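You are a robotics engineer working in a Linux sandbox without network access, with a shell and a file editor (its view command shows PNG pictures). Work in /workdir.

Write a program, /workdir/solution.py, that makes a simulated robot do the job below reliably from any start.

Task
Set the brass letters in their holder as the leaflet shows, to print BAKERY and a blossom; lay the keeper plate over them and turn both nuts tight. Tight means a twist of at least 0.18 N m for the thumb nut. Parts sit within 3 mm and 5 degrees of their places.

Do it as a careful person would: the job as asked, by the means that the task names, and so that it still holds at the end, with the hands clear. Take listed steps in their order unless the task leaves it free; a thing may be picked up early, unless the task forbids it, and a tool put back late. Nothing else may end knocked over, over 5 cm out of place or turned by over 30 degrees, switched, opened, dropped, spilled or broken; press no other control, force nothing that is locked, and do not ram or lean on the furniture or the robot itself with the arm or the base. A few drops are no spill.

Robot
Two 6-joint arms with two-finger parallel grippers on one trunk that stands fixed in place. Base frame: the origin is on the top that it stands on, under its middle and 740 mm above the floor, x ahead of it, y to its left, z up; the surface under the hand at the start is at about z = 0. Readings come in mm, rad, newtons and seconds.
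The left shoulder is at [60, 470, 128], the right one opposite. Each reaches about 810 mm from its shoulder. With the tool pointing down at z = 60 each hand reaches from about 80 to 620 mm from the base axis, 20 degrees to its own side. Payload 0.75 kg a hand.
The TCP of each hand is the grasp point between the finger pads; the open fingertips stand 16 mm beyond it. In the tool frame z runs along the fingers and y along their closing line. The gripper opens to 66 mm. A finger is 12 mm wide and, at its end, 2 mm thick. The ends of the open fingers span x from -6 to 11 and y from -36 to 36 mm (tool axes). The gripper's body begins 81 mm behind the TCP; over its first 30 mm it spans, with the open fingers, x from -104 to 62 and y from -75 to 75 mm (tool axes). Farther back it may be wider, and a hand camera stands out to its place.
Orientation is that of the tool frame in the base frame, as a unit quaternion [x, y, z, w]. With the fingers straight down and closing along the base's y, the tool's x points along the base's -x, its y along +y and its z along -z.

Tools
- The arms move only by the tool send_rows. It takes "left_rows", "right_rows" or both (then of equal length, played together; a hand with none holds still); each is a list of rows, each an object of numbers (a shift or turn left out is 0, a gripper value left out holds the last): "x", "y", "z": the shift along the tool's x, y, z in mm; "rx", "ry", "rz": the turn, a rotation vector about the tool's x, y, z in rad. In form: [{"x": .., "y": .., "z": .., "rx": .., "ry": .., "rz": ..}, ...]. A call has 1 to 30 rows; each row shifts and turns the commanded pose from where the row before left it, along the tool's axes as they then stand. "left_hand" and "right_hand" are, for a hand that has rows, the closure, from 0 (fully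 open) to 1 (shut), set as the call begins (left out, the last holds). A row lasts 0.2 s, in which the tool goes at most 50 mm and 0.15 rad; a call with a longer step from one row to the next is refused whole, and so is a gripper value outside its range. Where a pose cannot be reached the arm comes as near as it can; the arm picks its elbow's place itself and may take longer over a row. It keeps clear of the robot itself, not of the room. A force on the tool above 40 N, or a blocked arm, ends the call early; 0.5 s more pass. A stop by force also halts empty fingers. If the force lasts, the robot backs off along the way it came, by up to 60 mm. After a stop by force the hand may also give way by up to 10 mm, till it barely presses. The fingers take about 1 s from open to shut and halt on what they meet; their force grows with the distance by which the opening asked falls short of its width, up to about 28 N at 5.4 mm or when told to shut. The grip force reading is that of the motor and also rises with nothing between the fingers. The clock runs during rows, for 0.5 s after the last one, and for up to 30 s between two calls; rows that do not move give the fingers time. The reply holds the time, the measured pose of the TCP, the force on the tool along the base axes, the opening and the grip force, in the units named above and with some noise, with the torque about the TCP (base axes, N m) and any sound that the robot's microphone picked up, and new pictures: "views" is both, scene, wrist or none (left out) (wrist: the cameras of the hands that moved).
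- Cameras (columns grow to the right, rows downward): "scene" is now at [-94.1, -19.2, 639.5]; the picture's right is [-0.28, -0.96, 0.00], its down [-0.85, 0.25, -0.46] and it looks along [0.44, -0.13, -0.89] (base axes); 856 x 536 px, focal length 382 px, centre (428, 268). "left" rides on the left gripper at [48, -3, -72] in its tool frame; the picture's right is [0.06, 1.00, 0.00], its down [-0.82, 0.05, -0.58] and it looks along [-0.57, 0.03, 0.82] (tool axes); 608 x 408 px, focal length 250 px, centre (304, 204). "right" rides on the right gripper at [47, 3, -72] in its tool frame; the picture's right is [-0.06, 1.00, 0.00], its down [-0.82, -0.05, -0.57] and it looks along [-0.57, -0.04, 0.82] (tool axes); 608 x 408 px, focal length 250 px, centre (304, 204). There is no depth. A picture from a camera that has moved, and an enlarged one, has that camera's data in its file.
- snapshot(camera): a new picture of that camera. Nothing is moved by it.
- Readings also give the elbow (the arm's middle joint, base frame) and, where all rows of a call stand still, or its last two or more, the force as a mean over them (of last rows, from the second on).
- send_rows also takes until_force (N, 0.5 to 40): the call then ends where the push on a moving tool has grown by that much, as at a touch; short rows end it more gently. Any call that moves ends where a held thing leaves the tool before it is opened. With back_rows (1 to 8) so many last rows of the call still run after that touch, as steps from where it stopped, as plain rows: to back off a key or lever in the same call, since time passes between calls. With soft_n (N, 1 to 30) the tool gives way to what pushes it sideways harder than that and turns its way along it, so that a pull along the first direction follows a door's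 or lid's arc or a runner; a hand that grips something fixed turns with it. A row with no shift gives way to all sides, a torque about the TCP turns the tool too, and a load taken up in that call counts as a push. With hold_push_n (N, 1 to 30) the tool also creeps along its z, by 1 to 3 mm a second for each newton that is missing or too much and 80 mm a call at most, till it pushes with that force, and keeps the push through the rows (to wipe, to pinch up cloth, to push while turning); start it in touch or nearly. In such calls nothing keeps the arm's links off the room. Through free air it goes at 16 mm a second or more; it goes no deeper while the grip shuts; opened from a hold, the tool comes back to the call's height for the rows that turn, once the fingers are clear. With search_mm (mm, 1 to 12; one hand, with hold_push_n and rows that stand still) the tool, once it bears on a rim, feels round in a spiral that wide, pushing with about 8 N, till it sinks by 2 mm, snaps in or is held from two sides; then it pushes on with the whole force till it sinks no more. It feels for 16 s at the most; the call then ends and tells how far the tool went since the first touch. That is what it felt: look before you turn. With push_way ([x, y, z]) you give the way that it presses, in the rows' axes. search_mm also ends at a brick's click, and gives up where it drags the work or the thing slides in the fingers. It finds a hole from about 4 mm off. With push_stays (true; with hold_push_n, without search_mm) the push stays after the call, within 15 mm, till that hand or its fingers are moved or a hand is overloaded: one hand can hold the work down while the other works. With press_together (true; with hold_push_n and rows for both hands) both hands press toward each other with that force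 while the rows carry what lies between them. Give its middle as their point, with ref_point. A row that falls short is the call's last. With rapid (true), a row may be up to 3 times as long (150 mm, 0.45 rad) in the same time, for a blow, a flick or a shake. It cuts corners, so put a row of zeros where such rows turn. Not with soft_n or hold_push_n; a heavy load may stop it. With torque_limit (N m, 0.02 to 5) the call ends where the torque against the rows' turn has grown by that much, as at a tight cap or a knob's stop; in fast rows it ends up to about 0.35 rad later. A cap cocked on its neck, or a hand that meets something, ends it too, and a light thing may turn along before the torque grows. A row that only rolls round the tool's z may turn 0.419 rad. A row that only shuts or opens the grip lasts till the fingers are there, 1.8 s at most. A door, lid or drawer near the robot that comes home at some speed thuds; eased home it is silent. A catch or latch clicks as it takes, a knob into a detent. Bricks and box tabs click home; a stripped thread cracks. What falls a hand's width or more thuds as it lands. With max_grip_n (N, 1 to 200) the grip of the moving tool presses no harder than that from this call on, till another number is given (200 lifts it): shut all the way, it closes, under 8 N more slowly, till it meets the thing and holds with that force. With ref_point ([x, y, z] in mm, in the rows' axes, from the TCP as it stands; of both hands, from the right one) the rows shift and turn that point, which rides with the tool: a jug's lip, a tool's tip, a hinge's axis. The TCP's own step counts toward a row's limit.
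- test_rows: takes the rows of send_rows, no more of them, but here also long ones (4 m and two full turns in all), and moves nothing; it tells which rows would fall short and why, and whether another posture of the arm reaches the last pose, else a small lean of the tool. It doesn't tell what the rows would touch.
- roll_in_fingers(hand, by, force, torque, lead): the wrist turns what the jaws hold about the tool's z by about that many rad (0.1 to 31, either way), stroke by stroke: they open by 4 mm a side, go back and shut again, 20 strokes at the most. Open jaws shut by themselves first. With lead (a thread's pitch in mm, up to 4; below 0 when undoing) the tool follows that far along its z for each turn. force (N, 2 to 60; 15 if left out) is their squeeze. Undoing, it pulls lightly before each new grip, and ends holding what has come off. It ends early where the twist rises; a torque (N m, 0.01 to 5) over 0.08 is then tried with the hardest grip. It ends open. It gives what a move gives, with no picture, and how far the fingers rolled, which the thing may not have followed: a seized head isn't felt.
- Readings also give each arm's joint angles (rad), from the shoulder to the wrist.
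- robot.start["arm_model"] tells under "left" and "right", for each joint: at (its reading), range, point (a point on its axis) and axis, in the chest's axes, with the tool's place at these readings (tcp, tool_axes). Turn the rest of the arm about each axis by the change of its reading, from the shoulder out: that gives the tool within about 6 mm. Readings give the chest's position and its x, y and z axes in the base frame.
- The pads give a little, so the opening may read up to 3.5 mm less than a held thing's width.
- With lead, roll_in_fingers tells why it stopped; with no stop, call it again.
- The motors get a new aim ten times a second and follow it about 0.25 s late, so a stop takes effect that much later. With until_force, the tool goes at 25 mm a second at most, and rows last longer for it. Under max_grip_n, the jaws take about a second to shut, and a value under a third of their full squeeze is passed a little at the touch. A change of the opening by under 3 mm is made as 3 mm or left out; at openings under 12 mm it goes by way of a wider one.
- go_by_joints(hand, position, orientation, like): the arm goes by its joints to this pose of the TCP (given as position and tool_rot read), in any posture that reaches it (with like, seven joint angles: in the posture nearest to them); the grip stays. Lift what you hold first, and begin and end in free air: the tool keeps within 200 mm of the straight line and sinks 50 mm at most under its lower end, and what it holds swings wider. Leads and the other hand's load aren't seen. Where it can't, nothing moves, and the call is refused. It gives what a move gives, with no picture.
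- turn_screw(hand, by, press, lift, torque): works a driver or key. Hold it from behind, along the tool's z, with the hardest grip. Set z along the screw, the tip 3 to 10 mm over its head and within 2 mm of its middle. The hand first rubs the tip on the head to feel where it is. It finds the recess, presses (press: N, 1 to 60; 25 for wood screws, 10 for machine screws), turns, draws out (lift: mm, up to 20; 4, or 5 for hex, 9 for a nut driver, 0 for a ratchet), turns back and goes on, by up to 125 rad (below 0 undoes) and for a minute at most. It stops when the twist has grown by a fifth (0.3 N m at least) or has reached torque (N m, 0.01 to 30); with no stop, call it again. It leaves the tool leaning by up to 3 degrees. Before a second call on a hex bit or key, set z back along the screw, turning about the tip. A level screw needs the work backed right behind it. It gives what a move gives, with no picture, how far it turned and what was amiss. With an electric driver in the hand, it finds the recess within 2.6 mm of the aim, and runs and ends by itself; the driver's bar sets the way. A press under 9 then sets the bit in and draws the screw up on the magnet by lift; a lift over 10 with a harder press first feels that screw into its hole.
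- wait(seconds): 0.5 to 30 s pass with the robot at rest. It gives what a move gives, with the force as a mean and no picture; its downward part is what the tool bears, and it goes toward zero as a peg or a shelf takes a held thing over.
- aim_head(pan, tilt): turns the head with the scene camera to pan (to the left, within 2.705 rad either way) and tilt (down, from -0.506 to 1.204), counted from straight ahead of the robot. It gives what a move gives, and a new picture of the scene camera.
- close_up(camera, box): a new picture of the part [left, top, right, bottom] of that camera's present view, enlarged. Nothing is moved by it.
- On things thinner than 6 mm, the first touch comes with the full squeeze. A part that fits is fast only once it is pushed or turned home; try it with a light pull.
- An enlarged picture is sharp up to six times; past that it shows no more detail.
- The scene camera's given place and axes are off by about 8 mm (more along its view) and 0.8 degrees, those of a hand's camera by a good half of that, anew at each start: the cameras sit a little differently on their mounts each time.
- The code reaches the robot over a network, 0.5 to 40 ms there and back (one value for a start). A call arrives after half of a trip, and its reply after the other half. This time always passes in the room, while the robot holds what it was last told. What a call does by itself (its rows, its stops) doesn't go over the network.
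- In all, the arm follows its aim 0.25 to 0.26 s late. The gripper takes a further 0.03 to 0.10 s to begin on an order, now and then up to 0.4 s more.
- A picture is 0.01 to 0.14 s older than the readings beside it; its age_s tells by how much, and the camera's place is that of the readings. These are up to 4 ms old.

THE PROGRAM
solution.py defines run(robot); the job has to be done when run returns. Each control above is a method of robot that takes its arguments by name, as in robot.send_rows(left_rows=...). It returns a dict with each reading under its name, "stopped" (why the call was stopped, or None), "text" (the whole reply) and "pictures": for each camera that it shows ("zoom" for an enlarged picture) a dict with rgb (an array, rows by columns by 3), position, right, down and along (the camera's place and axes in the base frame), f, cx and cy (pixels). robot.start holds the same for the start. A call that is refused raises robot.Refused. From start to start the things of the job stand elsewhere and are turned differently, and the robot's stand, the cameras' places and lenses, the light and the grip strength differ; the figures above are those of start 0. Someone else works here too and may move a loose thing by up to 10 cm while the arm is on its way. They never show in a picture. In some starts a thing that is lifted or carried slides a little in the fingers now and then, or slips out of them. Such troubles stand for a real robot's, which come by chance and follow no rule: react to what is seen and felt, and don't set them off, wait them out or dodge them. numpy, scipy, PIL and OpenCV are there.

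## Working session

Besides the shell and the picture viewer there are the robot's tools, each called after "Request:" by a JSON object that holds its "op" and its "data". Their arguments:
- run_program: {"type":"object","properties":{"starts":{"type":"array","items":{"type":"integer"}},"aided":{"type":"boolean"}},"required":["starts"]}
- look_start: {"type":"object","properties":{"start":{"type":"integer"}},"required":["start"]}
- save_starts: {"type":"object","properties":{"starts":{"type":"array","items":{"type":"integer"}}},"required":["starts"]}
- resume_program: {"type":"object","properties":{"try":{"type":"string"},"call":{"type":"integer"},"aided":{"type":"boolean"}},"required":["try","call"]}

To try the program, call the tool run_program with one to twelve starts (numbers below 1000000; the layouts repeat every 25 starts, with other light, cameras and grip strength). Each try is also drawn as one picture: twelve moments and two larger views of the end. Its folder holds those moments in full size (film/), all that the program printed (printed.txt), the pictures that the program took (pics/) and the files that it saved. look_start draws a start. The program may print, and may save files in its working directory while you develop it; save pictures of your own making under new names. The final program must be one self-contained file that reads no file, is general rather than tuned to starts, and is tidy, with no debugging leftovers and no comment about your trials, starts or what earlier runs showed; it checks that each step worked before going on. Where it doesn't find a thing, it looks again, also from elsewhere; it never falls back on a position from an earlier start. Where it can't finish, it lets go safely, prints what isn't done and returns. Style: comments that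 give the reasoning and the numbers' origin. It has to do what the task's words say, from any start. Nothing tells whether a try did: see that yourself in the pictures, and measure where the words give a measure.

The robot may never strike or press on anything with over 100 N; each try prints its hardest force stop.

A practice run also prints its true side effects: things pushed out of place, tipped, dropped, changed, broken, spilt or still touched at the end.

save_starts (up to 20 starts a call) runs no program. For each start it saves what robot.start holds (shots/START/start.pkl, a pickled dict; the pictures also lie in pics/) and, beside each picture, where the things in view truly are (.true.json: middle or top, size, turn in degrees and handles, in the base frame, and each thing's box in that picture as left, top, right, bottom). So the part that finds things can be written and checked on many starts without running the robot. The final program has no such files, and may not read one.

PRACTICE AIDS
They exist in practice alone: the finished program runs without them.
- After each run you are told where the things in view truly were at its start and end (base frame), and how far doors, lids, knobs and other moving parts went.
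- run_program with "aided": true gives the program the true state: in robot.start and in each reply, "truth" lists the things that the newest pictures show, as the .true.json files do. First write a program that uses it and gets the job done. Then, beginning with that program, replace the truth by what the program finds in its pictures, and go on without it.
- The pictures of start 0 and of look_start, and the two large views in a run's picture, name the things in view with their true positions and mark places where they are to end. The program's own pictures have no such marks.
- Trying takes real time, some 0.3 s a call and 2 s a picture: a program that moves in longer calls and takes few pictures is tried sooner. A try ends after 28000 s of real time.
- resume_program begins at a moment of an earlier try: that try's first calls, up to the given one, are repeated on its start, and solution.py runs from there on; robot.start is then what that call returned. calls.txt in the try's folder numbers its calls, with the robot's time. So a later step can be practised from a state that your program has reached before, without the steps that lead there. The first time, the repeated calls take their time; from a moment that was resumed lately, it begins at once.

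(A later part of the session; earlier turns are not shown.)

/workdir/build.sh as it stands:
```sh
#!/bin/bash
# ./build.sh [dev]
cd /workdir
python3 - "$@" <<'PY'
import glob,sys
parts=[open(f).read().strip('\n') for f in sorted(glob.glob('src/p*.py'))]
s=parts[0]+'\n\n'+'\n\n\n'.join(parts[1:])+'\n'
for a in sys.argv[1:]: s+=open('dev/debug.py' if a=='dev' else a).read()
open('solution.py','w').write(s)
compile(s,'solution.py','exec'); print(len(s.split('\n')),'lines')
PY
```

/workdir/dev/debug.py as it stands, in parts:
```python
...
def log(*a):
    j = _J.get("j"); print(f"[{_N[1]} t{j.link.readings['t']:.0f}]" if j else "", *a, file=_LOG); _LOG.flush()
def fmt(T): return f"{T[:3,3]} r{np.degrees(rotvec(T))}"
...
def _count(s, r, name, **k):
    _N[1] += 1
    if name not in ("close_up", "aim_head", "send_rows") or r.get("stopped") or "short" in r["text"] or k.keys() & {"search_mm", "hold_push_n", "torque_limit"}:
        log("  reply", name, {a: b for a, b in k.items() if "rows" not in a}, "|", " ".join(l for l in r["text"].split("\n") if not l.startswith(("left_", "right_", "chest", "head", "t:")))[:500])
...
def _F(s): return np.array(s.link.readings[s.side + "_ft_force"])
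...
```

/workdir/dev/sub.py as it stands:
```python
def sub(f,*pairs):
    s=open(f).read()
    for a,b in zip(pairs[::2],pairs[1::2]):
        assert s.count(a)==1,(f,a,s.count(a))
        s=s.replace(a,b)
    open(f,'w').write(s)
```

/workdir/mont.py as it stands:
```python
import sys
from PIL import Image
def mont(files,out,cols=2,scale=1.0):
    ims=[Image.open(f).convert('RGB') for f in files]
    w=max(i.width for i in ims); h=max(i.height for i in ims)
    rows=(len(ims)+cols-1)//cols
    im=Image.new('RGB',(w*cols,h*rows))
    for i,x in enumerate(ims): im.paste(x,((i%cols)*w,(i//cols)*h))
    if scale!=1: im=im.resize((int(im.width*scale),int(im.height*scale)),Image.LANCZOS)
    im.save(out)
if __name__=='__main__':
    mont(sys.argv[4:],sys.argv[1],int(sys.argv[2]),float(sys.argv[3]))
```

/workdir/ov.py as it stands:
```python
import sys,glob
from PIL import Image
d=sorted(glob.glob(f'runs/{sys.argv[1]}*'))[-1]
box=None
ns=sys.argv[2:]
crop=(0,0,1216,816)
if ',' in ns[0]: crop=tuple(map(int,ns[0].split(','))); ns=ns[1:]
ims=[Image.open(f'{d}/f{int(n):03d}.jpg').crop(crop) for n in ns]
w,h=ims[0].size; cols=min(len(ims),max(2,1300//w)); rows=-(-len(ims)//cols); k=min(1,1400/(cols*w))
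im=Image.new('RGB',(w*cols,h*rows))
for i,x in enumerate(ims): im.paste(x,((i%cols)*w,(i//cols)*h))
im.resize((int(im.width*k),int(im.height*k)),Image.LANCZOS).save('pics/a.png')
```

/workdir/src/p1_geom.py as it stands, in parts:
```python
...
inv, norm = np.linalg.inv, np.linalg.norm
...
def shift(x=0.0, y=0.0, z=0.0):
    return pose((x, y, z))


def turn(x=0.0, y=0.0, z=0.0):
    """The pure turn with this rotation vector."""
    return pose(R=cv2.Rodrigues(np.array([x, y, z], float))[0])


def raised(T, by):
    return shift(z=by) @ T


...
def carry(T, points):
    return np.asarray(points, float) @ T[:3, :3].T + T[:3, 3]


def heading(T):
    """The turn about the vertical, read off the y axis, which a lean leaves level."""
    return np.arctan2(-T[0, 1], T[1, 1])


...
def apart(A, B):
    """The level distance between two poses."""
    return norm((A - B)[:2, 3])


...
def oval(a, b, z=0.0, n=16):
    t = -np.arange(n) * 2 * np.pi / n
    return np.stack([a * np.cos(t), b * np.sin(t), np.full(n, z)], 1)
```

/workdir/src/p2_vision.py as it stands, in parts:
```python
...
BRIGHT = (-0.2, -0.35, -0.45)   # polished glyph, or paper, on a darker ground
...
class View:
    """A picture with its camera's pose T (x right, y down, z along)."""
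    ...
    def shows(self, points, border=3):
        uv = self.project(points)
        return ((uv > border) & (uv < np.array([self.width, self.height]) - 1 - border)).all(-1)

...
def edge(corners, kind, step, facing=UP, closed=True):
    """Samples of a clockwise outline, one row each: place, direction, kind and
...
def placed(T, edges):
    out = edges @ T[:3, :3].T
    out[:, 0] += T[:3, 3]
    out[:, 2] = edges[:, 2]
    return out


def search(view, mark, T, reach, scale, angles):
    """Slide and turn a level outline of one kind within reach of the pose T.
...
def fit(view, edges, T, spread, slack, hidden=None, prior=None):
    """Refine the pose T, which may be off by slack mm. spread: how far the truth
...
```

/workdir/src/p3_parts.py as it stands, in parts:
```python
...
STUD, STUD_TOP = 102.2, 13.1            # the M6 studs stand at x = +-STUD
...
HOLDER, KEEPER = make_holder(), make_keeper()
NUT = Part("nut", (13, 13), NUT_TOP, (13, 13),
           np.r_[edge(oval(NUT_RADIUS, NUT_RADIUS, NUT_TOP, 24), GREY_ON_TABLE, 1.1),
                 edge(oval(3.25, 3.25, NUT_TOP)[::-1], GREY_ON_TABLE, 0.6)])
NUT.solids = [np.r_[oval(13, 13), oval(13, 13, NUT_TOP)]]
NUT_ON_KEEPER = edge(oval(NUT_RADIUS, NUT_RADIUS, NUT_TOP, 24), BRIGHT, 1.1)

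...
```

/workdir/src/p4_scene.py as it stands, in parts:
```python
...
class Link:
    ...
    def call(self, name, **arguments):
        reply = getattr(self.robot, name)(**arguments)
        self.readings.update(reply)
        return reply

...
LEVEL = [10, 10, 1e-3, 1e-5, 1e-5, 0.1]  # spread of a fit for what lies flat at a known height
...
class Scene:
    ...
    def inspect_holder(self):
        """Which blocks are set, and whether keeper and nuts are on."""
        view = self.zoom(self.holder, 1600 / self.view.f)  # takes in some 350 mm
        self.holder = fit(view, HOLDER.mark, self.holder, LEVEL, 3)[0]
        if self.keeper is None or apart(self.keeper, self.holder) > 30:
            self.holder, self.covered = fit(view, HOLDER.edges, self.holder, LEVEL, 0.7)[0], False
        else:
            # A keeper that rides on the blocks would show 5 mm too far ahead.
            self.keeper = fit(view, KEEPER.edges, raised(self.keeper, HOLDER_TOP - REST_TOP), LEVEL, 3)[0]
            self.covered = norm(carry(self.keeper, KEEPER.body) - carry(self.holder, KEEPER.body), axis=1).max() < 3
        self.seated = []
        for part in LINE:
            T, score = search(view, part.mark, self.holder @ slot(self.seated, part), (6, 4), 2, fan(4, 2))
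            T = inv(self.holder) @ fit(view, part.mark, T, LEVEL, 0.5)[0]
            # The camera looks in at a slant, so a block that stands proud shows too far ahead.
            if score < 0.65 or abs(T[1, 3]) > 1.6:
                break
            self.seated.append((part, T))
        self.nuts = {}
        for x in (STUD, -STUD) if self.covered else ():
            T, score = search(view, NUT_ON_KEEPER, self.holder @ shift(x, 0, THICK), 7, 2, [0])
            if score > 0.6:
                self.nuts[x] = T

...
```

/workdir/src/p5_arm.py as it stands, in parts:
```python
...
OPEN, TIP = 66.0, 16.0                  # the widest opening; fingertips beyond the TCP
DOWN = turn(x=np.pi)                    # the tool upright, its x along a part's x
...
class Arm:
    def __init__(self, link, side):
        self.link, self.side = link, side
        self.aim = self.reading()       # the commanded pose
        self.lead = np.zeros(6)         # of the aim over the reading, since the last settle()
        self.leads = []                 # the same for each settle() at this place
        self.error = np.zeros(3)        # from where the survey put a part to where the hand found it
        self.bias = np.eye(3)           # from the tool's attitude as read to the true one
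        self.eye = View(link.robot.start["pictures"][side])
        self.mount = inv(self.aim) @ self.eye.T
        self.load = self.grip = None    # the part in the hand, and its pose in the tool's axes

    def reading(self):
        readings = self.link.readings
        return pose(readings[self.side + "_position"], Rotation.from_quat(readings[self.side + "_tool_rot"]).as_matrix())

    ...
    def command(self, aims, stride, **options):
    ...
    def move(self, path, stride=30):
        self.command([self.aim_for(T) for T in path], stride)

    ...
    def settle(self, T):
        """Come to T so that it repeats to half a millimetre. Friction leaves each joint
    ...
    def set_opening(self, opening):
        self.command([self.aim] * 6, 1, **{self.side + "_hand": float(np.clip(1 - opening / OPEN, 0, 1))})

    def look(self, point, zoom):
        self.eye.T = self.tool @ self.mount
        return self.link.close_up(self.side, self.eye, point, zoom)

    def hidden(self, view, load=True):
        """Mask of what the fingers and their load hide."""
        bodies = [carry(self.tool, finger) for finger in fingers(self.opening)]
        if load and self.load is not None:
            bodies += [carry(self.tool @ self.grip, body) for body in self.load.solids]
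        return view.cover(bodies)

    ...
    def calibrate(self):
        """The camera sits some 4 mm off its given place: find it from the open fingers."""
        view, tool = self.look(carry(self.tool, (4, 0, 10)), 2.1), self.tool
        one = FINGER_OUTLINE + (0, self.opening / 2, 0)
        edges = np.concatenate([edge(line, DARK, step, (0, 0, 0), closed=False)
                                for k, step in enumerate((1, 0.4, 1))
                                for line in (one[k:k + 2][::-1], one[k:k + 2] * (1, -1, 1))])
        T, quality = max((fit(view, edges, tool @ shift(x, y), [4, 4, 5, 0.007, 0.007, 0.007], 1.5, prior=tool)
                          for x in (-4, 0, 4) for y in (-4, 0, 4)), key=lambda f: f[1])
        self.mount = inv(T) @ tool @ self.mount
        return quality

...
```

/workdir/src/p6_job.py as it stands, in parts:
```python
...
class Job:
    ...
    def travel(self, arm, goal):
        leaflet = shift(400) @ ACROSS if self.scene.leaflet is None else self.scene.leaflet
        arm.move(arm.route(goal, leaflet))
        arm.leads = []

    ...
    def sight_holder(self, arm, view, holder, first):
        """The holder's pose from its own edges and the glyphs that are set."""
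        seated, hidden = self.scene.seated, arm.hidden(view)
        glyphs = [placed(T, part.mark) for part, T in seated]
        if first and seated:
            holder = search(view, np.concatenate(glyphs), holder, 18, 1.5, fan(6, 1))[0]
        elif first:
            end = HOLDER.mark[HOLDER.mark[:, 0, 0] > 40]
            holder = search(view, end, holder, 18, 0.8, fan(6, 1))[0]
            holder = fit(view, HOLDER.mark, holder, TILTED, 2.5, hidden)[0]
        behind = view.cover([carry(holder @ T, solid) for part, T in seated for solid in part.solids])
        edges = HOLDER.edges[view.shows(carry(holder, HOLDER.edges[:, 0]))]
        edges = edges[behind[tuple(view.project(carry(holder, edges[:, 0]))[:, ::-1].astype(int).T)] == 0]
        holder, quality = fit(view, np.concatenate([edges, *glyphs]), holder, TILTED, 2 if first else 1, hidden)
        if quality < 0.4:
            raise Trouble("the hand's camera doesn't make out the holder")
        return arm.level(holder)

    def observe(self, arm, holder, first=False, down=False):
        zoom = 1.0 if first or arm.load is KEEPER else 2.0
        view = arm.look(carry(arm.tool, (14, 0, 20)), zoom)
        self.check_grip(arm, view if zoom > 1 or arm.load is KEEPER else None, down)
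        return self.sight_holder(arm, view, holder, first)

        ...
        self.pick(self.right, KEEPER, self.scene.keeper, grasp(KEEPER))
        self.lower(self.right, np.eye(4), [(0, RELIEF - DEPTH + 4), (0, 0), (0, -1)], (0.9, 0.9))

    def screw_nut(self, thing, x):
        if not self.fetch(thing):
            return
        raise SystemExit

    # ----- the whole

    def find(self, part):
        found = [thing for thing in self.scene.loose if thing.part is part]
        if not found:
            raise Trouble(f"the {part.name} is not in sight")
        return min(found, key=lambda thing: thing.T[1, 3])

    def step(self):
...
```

```bash
cd /workdir && python3 - <<'EOF'
exec(open('dev/sub.py').read())
sub('src/p5_arm.py',
"""View(link.robot.start["pictures"][side])""","""View(link.call("snapshot", camera=side)["pictures"][side])""",
"""        view, tool = self.look(carry(self.tool, (4, 0, 10)), 2.1), self.tool
""","""        self.set_opening(OPEN)
        view, tool = self.look(carry(self.tool, (4, 0, 10)), 2.1), self.tool
""")
sub('src/p6_job.py',
"""        edges = HOLDER.edges[view.shows(carry(holder, HOLDER.edges[:, 0]))]
""","""        edges = COVER if self.scene.covered else HOLDER.edges
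        edges = edges[view.shows(carry(holder, edges[:, 0]))]
""",
"""        raise SystemExit
""","""        arm, holder = self.right, self.scene.holder

        def tool_at(z, back=0):
            return holder @ shift(x - back, 0, z) @ inv(arm.grip)

        self.travel(arm, tool_at(STUD_TOP + 35))
        arm.settle(tool_at(STUD_TOP + 25))
        holder = self.observe(arm, holder, True)
        arm.settle(tool_at(STUD_TOP + 25))
        holder = self.observe(arm, holder)
        for _ in range(6):
            arm.settle(tool_at(STUD_TOP + 5))
            if apart(arm.tool, tool_at(0)) < 0.7:
                break
        holder = self.observe(arm, holder)
        for z in (2, 0, -2, -4):
            arm.move([tool_at(STUD_TOP + z)], 3)
        holder = self.observe(arm, holder)
        for k in range(3):
            z = arm.tool[2, 3]
            reply = self.link.call("roll_in_fingers", hand=arm.side, by=20.0, force=15, torque=0.25, lead=1.0)
            log("z", arm.tool[:3, 3], z, np.degrees(heading(arm.tool @ DOWN)), arm.opening)
            self.link.call("close_up", camera="right", box=[204, 100, 404, 234])
        raise SystemExit
""")
sub('src/p3_parts.py',
"NUT_ON_KEEPER =","""COVER = np.r_[KEEPER.edges, HOLDER.edges[np.abs(HOLDER.edges[:, 0, 2] - STUD_TOP) < 0.1]]
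NUT_ON_KEEPER =""")
sub('dev/debug.py','''("close_up", "aim_head", "send_rows")''','''("close_up", "aim_head", "send_rows", "snapshot")''')
EOF
./build.sh dev
```

```text
1085 lines
```

Request:
{"op": "resume_program", "data": {"try": "013_start0", "call": 336}}

```text
start 0: the program ran to its end; ended at 786 s after 57 calls; force stops 0; side effects: type holder is still touched; type keeper is still touched; picture: runs/014_start0/film.png
truly, at the start (base frame, mm): letter b block middle [324.0, 171.0, 12.0], turned 20.0 degrees; letter a block middle [-9.0, -131.0, 12.0], turned 118.0 degrees; letter k block middle [179.0, 214.0, 12.0], turned -90.0 degrees; letter e block middle [277.0, 20.0, 12.0], turned -103.0 degrees; letter r block middle [223.0, -477.0, 12.0], turned 126.0 degrees; letter y block middle [154.0, 119.0, 12.0], turned -99.0 degrees; blossom block middle [201.0, -341.0, 12.0], turned -2.0 degrees; keeper plate middle [255.0, -193.0, 17.0], turned -91.0 degrees; thumb nut middle [101.0, 333.0, 5.0], turned 2.0 degrees; thumb nut middle [288.0, -357.0, 5.0], turned 45.0 degrees; leaflet middle [478.0, -164.0, 133.0], turned -102.0 degrees; keeper rest middle [255.0, -193.0, 7.0], turned -91.0 degrees; type holder middle [160.0, -110.0, 20.0], turned -90.0 degrees; letter p block middle [70.0, 80.0, 12.0], turned -86.0 degrees; letter f block middle [80.0, -380.0, 12.0], turned -85.0 degrees; gold foil reel middle [560.0, -440.0, 50.0], turned 90.0 degrees
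truly, at the end (base frame, mm): letter b block middle [160.0, -170.0, 26.0], turned -90.0 degrees; letter a block middle [160.0, -150.0, 26.0], turned -90.0 degrees; letter k block middle [160.0, -130.0, 26.0], turned -90.0 degrees; letter e block middle [160.0, -111.0, 26.0], turned -90.0 degrees; letter r block middle [160.0, -92.0, 26.0], turned -90.0 degrees; letter y block middle [160.0, -72.0, 26.0], turned -90.0 degrees; blossom block middle [161.0, -52.0, 26.0], turned 90.0 degrees; keeper plate middle [161.0, -112.0, 24.0], turned -90.0 degrees; thumb nut middle [101.0, 333.0, 5.0], turned 2.0 degrees; thumb nut middle [159.0, -213.0, 36.0], turned -155.0 degrees; keeper rest middle [255.0, -193.0, 7.0], turned -91.0 degrees; type holder middle [160.0, -111.0, 20.0], turned -90.0 degrees; letter f block middle [80.0, -380.0, 12.0], turned -85.0 degrees; cake slice blank right side middle [218.0, 642.0, 1.0], turned to -0.0 degrees (shut 90.0, open 0.0); cake slice blank right ear middle [109.0, 610.0, 1.0], turned to -0.0 degrees (shut 107.0, open 0.0); letter p block middle [70.0, 80.0, 12.0], turned -86.0 degrees
truly, parts that move: cake slice blank right side turns from 90 (shut) to 0 (open) degrees: -0 at the start, -0 to -0 on the way, -0 at the end; cake slice blank right ear turns from 107 (shut) to 0 (open) degrees: -0 at the start, -0 to -0 on the way, -0 at the end
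```

```bash
cd /workdir && n=$(grep -n "PICK right nut" runs/014_start0/log.txt | cut -d: -f1); sed -n "$n,\$p" runs/014_start0/log.txt | grep -v "fit.* sight q" | tail -42 | cut -c1-600; ls runs/014_start0/pics/*.png | tail -6; python3 mont.py pics/a.png 3 0.75 $(ls runs/014_start0/pics/*.png | tail -6)
```

```text
[30 t547]  settle right [ 287.6 -358.2   35.4] err [1.3 0.1 0.6] r[-0.   0.2  0.1] lead [ -8.4   1.1 -10.1] F[0.3 1.8 2.3]
[31 t547]   level [ 288.2 -358.8    3.9] h-46.0 tilt[-0. -0.] bias [ 0.1 -0.8  0. ]
[32 t548]  move right [ 287.5 -358.1   22.4] err [ 0.4 -1.7 -0.4] r[-0.1 -0.1  0.1] F[1.8 0.6 1.2]
[33 t550]  opening 0.0 -> 24.8
[34 t551]  move right [ 287.8 -360.2   76.5] err [-7.2 -3.5 -9.2] r[-0.7  1.2 -0. ] F[-0.1  0.4 -3.5]
[35 t551]   fit4 check_grip q0.70 d [ 0.3 -0.3  0.1] r[-0.4  0.5  0. ]
[35 t551]   grip [ -0.3  -0.3 -18. ] r[-0.4  0.6 -0.1] w24.8
[36 t555]  move right [ 160.3 -211.5   87.1] err [-1.3 -6.4 -7.2] r[-0.8 -0.  -0. ] F[-0.2 -3.3  0.1]
[37 t557]  settle right [ 160.3 -211.5   77.1] err [-1.4 -0.8 -4.9] r[-0.4 -0.2 -0.2] lead [-6.9  1.9 -5.2] F[-0.7  0.4  2.3]
[39 t557]   fit5 check_grip q0.70 d [-0.1  0.1 -0.3] r[ 0.7 -0.1 -0. ]
[39 t557]   grip [ -0.4  -0.2 -18.3] r[ 0.3  0.6 -0.1] w24.8
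[39 t557]   search sight_holder s0.81 d [ 2.7  2.7 -0. ] r[ 0.  0. -1.]
[39 t557]   fit6 sight_holder q0.77 d [ 3.4 -0.1  2.1] r[ 0.2 -1.4 -0.6]
[39 t557]   level [ 162.4 -114.1   25.4] h-91.6 tilt[-0. -0.] bias [ 1.5 -0.6 -0. ] load [97.7 -0.9 28.5] r[0.6 0.9 1.4]
[40 t559]  settle right [ 159.9 -216.5   81.8] err [0.3 0.7 0.7] r[0.1 0.1 0.1] lead [-7.2  1.1 -5.9] F[-0.4  1.4  1.8]
[41 t559]   fit7 check_grip q0.72 d [-0.2  0.1 -0.3] r[ 0.4  0.3 -0. ]
[41 t559]   grip [ -0.7  -0.1 -18.6] r[ 0.6  0.9 -0.2] w24.8
[41 t559]   fit8 sight_holder q0.71 d [ 0.9 -0.9  3.2] r[-1.3  1.   0.4]
[41 t559]   level [ 162.8 -116.    26.8] h-91.2 tilt[0. 0.] bias [ 0.5 -1.9  0. ] load [99.7 -0.3 37.1] r[ 1.6 -0.5 -0.3]
[42 t561]  settle right [ 161.  -218.5   63.5] err [ 0.8 -0.2 -0.5] r[ 0.3 -0.1  0. ] lead [-7.9  1.7 -5.1] F[0.1 0.8 1.4]
[43 t563]  settle right [ 161.  -218.5   63.5] err [-0.3  1.2  0.1] r[-0.1 -0.1 -0. ] lead [-7.1  0.4 -5.5] F[-0.8  0.8  1.6]
[44 t566]  settle right [ 161.  -218.5   63.5] err [ 0.5 -1.1 -1.6] r[-0.1  0.1 -0. ] lead [-7.8  2.4 -3.8] F[0.4 0.8 0.8]
[45 t568]  settle right [ 161.  -218.5   63.5] err [ 0.4 -0.3 -1. ] r[-0.1 -0.1 -0. ] lead [-8.   1.7 -4.1] F[0.4 2.2 1.6]
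[46 t568]   fit9 check_grip q0.96 d [-0.2  0.  -0.2] r[ 0.1  0.3 -0.1]
[46 t568]   grip [ -0.8  -0.1 -18.8] r[ 0.8  1.1 -0.3] w24.8
[46 t568]   fit10 sight_holder q0.76 d [-0.  -0.3  0.3] r[ 0.  -0.2 -0.2]
[46 t568]   level [ 162.4 -115.8   27.4] h-91.4 tilt[-0. -0.] bias [ 0.7 -1.9  0. ] load [102.4   1.2  16.3] r[0.2 0.4 0.1]
[47 t568]  move right [ 160.3 -218.5   61.3] err [ 0.8 -1.5  0. ] r[-0.   0.   0.1] F[ 0.4 -0.3  0.4]
[48 t569]  move right [ 160.3 -218.5   59.3] err [ 1.1 -1.   0.9] r[-0.   0.   0.1] F[0.6 0.3 2.3]
[49 t570]  move right [ 160.3 -218.5   57.3] err [ 1.2 -0.4  1.5] r[ 0.1 -0.1  0.1] F[0.2 0.8 1. ]
[50 t571]  move right [ 160.3 -218.5   55.3] err [ 1.5 -0.3  1.6] r[ 0.1 -0.1  0.1] F[0.6 1.6 1.9]
[51 t571]   fit11 check_grip q0.96 d [ 0.1 -0.   0.2] r[-0.1 -0.1 -0.1]
[51 t571]   grip [ -0.7  -0.1 -18.6] r[ 0.6  1.  -0.4] w24.8
[51 t571]   fit12 sight_holder q0.65 d [ 0.3 -0.1 -0.2] r[0.1 0.  0.1]
[51 t571]   level [ 162.3 -116.1   27.2] h-91.2 tilt[ 0. -0.] bias [ 0.7 -1.8  0. ] load [102.3   1.4  11.1] r[-0.1  0.  -0.1]
[52 t640]   reply roll_in_fingers {'hand': 'right', 'by': 20.0, 'force': 15, 'torque': 0.25, 'lead': 1.0} | fingers rolled: 8.098 strokes: 5
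[52 t640] z [ 162.9 -215.5   54.3] 56.9 136.404216295528 65.8
[54 t714]   reply roll_in_fingers {'hand': 'right', 'by': 20.0, 'force': 15, 'torque': 0.25, 'lead': 1.0} | fingers rolled: 6.999 strokes: 4
[54 t714] z [ 161.6 -215.1   43.9] 54.3 73.46534103105992 66.1
[56 t786]   reply roll_in_fingers {'hand': 'right', 'by': 20.0, 'force': 15, 'torque': 0.25, 'lead': 1.0} | fingers rolled: 0.0 strokes: 1 stopped: the grip shut on nothing
[56 t786] z [ 161.3 -214.8   37.8] 43.9 73.6121214757582 53.5
[57 t786] END cpu 13.763857355
runs/014_start0/pics/422_zoom.png
runs/014_start0/pics/427_zoom.png
runs/014_start0/pics/432_zoom.png
runs/014_start0/pics/435_zoom.png
runs/014_start0/pics/438_zoom.png
runs/014_start0/pics/441_zoom.png
```

View /workdir/pics/a.png

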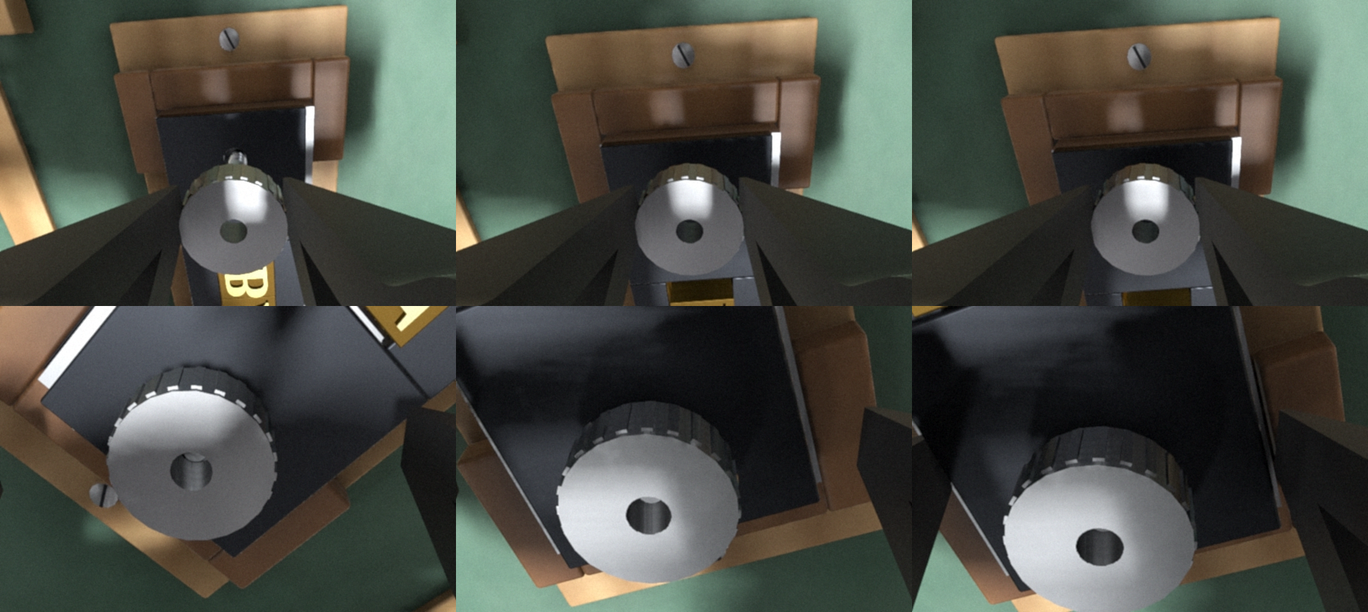

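```bash
cd /workdir && python3 - <<'EOF'
exec(open('dev/sub.py').read())
s=open('src/p6_job.py').read()
a=s.index("        self.travel(arm, tool_at(STUD_TOP + 35))"); b=s.index("    # ----- the whole")
s=s[:a]+'''        self.travel(arm, tool_at(STUD_TOP + 30, 22))
        arm.settle(tool_at(STUD_TOP + 18, 22))
        holder = self.observe(arm, holder, True)
        arm.settle(tool_at(STUD_TOP + 10, 22))
        holder = self.observe(arm, holder)
        view = arm.look(carry(holder, (x, 0, STUD_TOP)), 4)
        T, score = search(view, STUD_TIP, holder @ shift(x), 3.5, 5, [0])
        holder = fit(view, STUD_TIP, T, LEVEL, 0.3)[0] @ shift(-x)
        for _ in range(6):
            arm.settle(tool_at(STUD_TOP + 5))
            if apart(arm.tool, tool_at(0)) < 0.7:
                break
        for z in (2, 0, -2, -4, -6):
            arm.move([tool_at(STUD_TOP + z)], 3)
        def st(tag):
            log(tag, arm.tool[:3, 3], f"q7 {self.link.readings['right_joint angles'][6]:.3f} w{arm.opening} M{np.array(self.link.readings['right_torque'])*100} F{_F(arm)}")
        def roll(by, step=0.4, **k):
            n = int(abs(by) / step) + 1
            reply = self.link.call("send_rows", right_rows=[{"rz": float(by / n)}] * n, **k)
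            arm.aim = arm.aim @ turn(z=by)
            return reply["stopped"]
        q7 = lambda: self.link.readings['right_joint angles'][6]
        st("start")
        for k in range(14):
            stop = roll(2.7 - q7(), 0.3, torque_limit=0.15); st(f"rolled {stop}")
            if stop: break
            arm.set_opening(36)
            roll(-2.7 - q7())
            arm.command([raised(arm.aim, -0.8)], 5)
            view = arm.look(carry(arm.tool, (0, 0, 10)), 2.5)
            T, q = fit(view, NUT.edges, arm.tool @ arm.grip, [4, 4, 4, .02, .02, 1e-4], 1.5, arm.hidden(view, False))
            log("  nut", fmt(DOWN @ inv(arm.tool) @ T))
            arm.set_opening(0); st("gripped")
        for k in range(8):
            roll(0.03); st("more")
        arm.set_opening(36); st("open")
        arm.aim = arm.reading()
        arm.move([raised(arm.tool, 40)])
        arm.settle(raised(arm.tool, 0))
        raise SystemExit

'''+s[b:]
open('src/p6_job.py','w').write(s)
sub('src/p6_job.py',"edges = COVER if self.scene.covered else HOLDER.edges","edges = placed(self.scene.cover, KEEPER.edges) if self.scene.covered else HOLDER.edges")
sub('src/p3_parts.py',"COVER = np.r_[KEEPER.edges, HOLDER.edges[np.abs(HOLDER.edges[:, 0, 2] - STUD_TOP) < 0.1]]","STUD_TIP = edge(oval(2.05, 2.05, STUD_TOP), BRIGHT, 0.3)")
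sub('src/p4_scene.py',"            self.covered = norm(","            self.cover = inv(self.holder) @ self.keeper\n            self.covered = norm(")
EOF
./build.sh dev
```

```text
1107 lines
```

Request:
{"op": "resume_program", "data": {"try": "013_start0", "call": 336}}

```text
start 0: the program ran to its end; ended at 660 s after 95 calls; force stops 0; side effects: none; picture: runs/015_start0/film.png
truly, at the start (base frame, mm): letter b block middle [324.0, 171.0, 12.0], turned 20.0 degrees; letter a block middle [-9.0, -131.0, 12.0], turned 118.0 degrees; letter k block middle [179.0, 214.0, 12.0], turned -90.0 degrees; letter e block middle [277.0, 20.0, 12.0], turned -103.0 degrees; letter r block middle [223.0, -477.0, 12.0], turned 126.0 degrees; letter y block middle [154.0, 119.0, 12.0], turned -99.0 degrees; blossom block middle [201.0, -341.0, 12.0], turned -2.0 degrees; keeper plate middle [255.0, -193.0, 17.0], turned -91.0 degrees; thumb nut middle [101.0, 333.0, 5.0], turned 2.0 degrees; thumb nut middle [288.0, -357.0, 5.0], turned 45.0 degrees; leaflet middle [478.0, -164.0, 133.0], turned -102.0 degrees; keeper rest middle [255.0, -193.0, 7.0], turned -91.0 degrees; type holder middle [160.0, -110.0, 20.0], turned -90.0 degrees; letter p block middle [70.0, 80.0, 12.0], turned -86.0 degrees; letter f block middle [80.0, -380.0, 12.0], turned -85.0 degrees; gold foil reel middle [560.0, -440.0, 50.0], turned 90.0 degrees
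truly, at the end (base frame, mm): letter b block middle [160.0, -170.0, 26.0], turned -90.0 degrees; letter a block middle [160.0, -152.0, 26.0], turned -90.0 degrees; letter k block middle [160.0, -131.0, 26.0], turned -90.0 degrees; letter e block middle [160.0, -112.0, 26.0], turned -90.0 degrees; letter r block middle [160.0, -93.0, 26.0], turned -90.0 degrees; letter y block middle [160.0, -73.0, 26.0], turned -90.0 degrees; blossom block middle [160.0, -53.0, 26.0], turned 90.0 degrees; keeper plate middle [160.0, -110.0, 24.0], turned -91.0 degrees; thumb nut middle [101.0, 333.0, 5.0], turned 2.0 degrees; thumb nut middle [160.0, -213.0, 33.0], turned -160.0 degrees; type holder middle [160.0, -111.0, 20.0], turned -90.0 degrees; keeper rest middle [255.0, -193.0, 7.0], turned -91.0 degrees; letter f block middle [80.0, -380.0, 12.0], turned -85.0 degrees; cake slice blank right side middle [218.0, 642.0, 1.0], turned to -0.0 degrees (shut 90.0, open 0.0); cake slice blank right ear middle [109.0, 610.0, 1.0], turned to -0.0 degrees (shut 107.0, open 0.0); letter p block middle [70.0, 80.0, 12.0], turned -86.0 degrees
truly, parts that move: cake slice blank right side turns from 90 (shut) to 0 (open) degrees: -0 at the start, -0 to -0 on the way, -0 at the end; cake slice blank right ear turns from 107 (shut) to 0 (open) degrees: -0 at the start, -0 to -0 on the way, -0 at the end; cake slice blank heel wall turns from 90 (shut) to 0 (open) degrees: -0 at the start, -0 to -0 on the way, -0 at the end
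```

```bash
cd /workdir && n=$(grep -n "PICK right nut" runs/015_start0/log.txt | cut -d: -f1); sed -n "$n,\$p" runs/015_start0/log.txt | tail -n +22 | grep -v "check_grip\|opening\|fit.*screw_nut q.*r\[.*[1-9]" | cut -c1-260; python3 ov.py 015 200,0,1000,816 8 9 10 12
```

```text
[39 t559]  move right [ 160.3 -187.8   81.9] err [ 2.8 -3.2 -4.5] r[-0.6  0.   0.4] F[ 0.6 -0.8  1.3]
[40 t561]  settle right [ 160.3 -187.8   69.9] err [ 0.3 -0.5 -4.1] r[-0.3  0.1  0.1] lead [-7.8  1.2 -4.6] F[0.5 2.5 0.8]
[42 t561]   grip [  1.3  -0.2 -18.3] r[ 0.1  0.2 -0.7] w24.8
[42 t561]   search sight_holder s0.62 d [4. 2. 0.] r[-0. -0. -2.]
[42 t561]   fit7 sight_holder q0.83 d [1.  0.1 0.9] r[-0.4 -1.4  0.5]
[42 t561]   level [ 162.5 -113.2   23.8] h-91.5 tilt[-0.  0.] bias [ 1.  -1.2 -0. ] load [76.1  0.2 23.7] r[0.9 1.1 1.5]
[43 t563]  settle right [ 160.7 -192.1   65.1] err [ 0.  -0.3  0.5] r[-0.  -0.1  0.2] lead [-7.8  1.5 -5. ] F[-1.1  0.9  2.5]
[44 t563]   grip [  1.   -0.1 -18.5] r[ 0.4  0.6 -0.8] w24.8
[44 t563]   fit9 sight_holder q0.78 d [-0.8 -0.4  1.6] r[0.7 2.2 0.4]
[44 t563]   level [ 161.6 -114.    22.3] h-91.1 tilt[ 0. -0.] bias [-1.2 -0.4  0. ] load [80.2  0.3 24.8] r[-0.3 -1.9 -0.3]
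[45 t563]   search screw_nut s0.89 d [ 0.8 -0.2  0. ] r[-0. -0.  0.]
[46 t566]  settle right [ 159.6 -215.8   58.9] err [-0.9  1.7  1. ] r[-0.  -0.  -0.1] lead [-6.9 -0.4 -5.8] F[-1.2  1.   1.9]
[47 t568]  settle right [ 159.6 -215.8   58.9] err [-0.5 -0.9 -1.3] r[-0.1  0.   0. ] lead [-7.   1.7 -3.8] F[0.1 1.1 1.8]
[48 t570]  settle right [ 159.6 -215.8   58.9] err [ 0.4 -0.3  0.1] r[-0. -0.  0.] lead [-7.8  1.3 -4.9] F[-1.4  1.2  1.7]
[49 t571]  move right [ 159.6 -215.8   55.9] err [ 0.1 -0.6  0.6] r[-0. -0.  0.] F[-0.2  0.2  2.1]
[50 t572]  move right [ 159.6 -215.8   53.9] err [ 0.3 -0.8 -0.2] r[-0.1 -0.1  0. ] F[-0.5  1.4  1.6]
[51 t572]  move right [ 159.6 -215.8   51.9] err [ 0.3 -0.8  1.8] r[-0.1 -0.1  0. ] F[-0.8 -0.3  9.4]
[52 t573]  move right [ 159.6 -215.8   49.9] err [ 0.3 -0.7  3.6] r[-0. -0.  0.] F[-2.6 -3.  14.7]
[53 t574]  move right [ 159.6 -215.8   47.9] err [ 0.3 -0.1  3.9] r[ 0.2 -0.1  0. ] F[-2.4 -3.5 15.2]
[53 t574] start [ 159.9 -215.9   51.8] q7 -0.386 w24.8 M[-19.   8.  -2.] F[-2.4 -3.5 15.2]
[54 t578]   reply send_rows {'torque_limit': 0.15} | right joints allow a turn about the tool's z of: [0.349, -5.76]
[54 t578] rolled None [ 159.8 -216.4   50.5] q7 2.672 w24.8 M[-16.   5.  13.] F[-2.3 -2.6 13.1]
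[58 t585]   nut [  1.4   0.4 -12.4] r[ 0.1  0.8 -0.7]
[59 t587] gripped [ 160.1 -216.2   47. ] q7 -2.674 w24.8 M[-4. -6. -7.] F[0.5 0.1 3.6]
[60 t594]   reply send_rows {'torque_limit': 0.15} | right joints allow a turn about the tool's z of: [0.349, -5.76]
[60 t594] rolled None [ 160.  -216.3   46.3] q7 2.686 w24.1 M[-1. -6. 11.] F[1.1 1.4 0.8]
[64 t599]   nut [  1.9   0.6 -12.2] r[ 0.2  0.9 -0.7]
[65 t601] gripped [ 160.3 -217.1   45.6] q7 -2.695 w24.5 M[-9. -5. -7.] F[-0.6  1.8  2.9]
[66 t608]   reply send_rows {'torque_limit': 0.15} | right joints allow a turn about the tool's z of: [0.349, -5.76]
[66 t608] rolled None [ 160.8 -217.4   45.1] q7 2.686 w24.1 M[-2. -3. 10.] F[0.5 1.  0.3]
[70 t614]   nut [  2.8   1.  -12.2] r[ 0.3  0.9 -0.7]
[71 t616] gripped [ 159.4 -217.8   44.5] q7 -2.686 w24.8 M[-7. -4. -3.] F[ 0.3 -0.5  2.5]
[72 t622]   reply send_rows {'torque_limit': 0.15} | right joints allow a turn about the tool's z of: [0.349, -5.76]
[72 t622] rolled None [ 160.3 -217.4   44.1] q7 2.677 w24.1 M[  2. -14.  12.] F[0.1 1.5 0.2]
[76 t628]   nut [  2.2   0.4 -18.8] r[ 0.4  0.7 -0.8]
[77 t630] gripped [ 160.5 -216.6   43.6] q7 -2.688 w24.8 M[-5. -7. -9.] F[0.2 2.2 2.3]
[78 t636]   reply send_rows {'torque_limit': 0.15} | right joints allow a turn about the tool's z of: [0.349, -5.76]
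[78 t636] rolled None [ 160.4 -216.2   43.3] q7 2.688 w24.1 M[ 4. -4.  7.] F[0.2 0.6 0.9]
[82 t642]   nut [  1.7  -0.2 -11.6] r[ 0.4  1.  -0.7]
[83 t644] gripped [ 160.3 -216.8   42.8] q7 -2.683 w24.8 M[-5. -6. -5.] F[-0.6  1.1  3. ]
[84 t650]   reply send_rows {'torque_limit': 0.15} | right joints allow a turn about the tool's z of: [2.094, -3.84] stopped in row 13 (right hand): the torque grew by the amount asked; the commanded pose is now the measured one
[84 t650] rolled stopped in row 13 (right hand): the torque grew by the amount asked; the commanded pose is now the measured one [ 159.8 -216.8   42.9] q7 0.909 w24.1 M[  5.  11. -13.] F[1.3 1.4 2.1]
[85 t650] more [ 159.8 -216.8   42.9] q7 0.916 w24.1 M[-23.  13.  11.] F[0.7 1.5 1.6]
[86 t651] more [ 159.5 -216.8   42.7] q7 0.937 w24.1 M[-16. -10.  19.] F[ 0.7 -1.  -0.1]
[87 t652] more [ 159.5 -216.8   42.7] q7 0.965 w24.1 M[-21. -10.  17.] F[ 1.3  0.3 -0.1]
[88 t653] more [ 159.5 -216.7   42.7] q7 0.993 w24.1 M[-22. -12.  24.] F[0.6 0.3 0.3]
[89 t653] more [ 159.5 -216.7   42.7] q7 1.019 w24.1 M[-26. -11.  20.] F[ 1.6  1.  -0.2]
[90 t654] more [ 159.5 -216.7   42.7] q7 1.044 w24.1 M[-29.  -9.  24.] F[0.4 1.2 1.4]
[91 t655] more [ 159.5 -216.7   42.7] q7 1.098 w24.1 M[-9.  4. 17.] F[-0.6 -0.4 -1.4]
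[92 t656] more [ 159.5 -216.7   42.7] q7 1.114 w24.1 M[-28.  -6.  21.] F[1.4 3.1 0.6]
[93 t657] open [ 159.1 -216.5   42.7] q7 1.124 w36.0 M[-2. -4.  5.] F[1.2 2.4 0.1]
[94 t658]  move right [ 159.1 -216.5   82.7] err [ -7.3  -2.3 -11.2] r[-0.6  1.4 -0.2] F[-0.3  0.  -2.3]
[95 t660]  settle right [ 151.8 -218.8   71.5] err [-7.7  3.9 -2.9] r[ 0.7  0.9 -0.1] lead [ 0.3 -2.9 -2. ] F[-0.4  1.5  2.8]
[95 t660] END cpu 15.582539366000002
```

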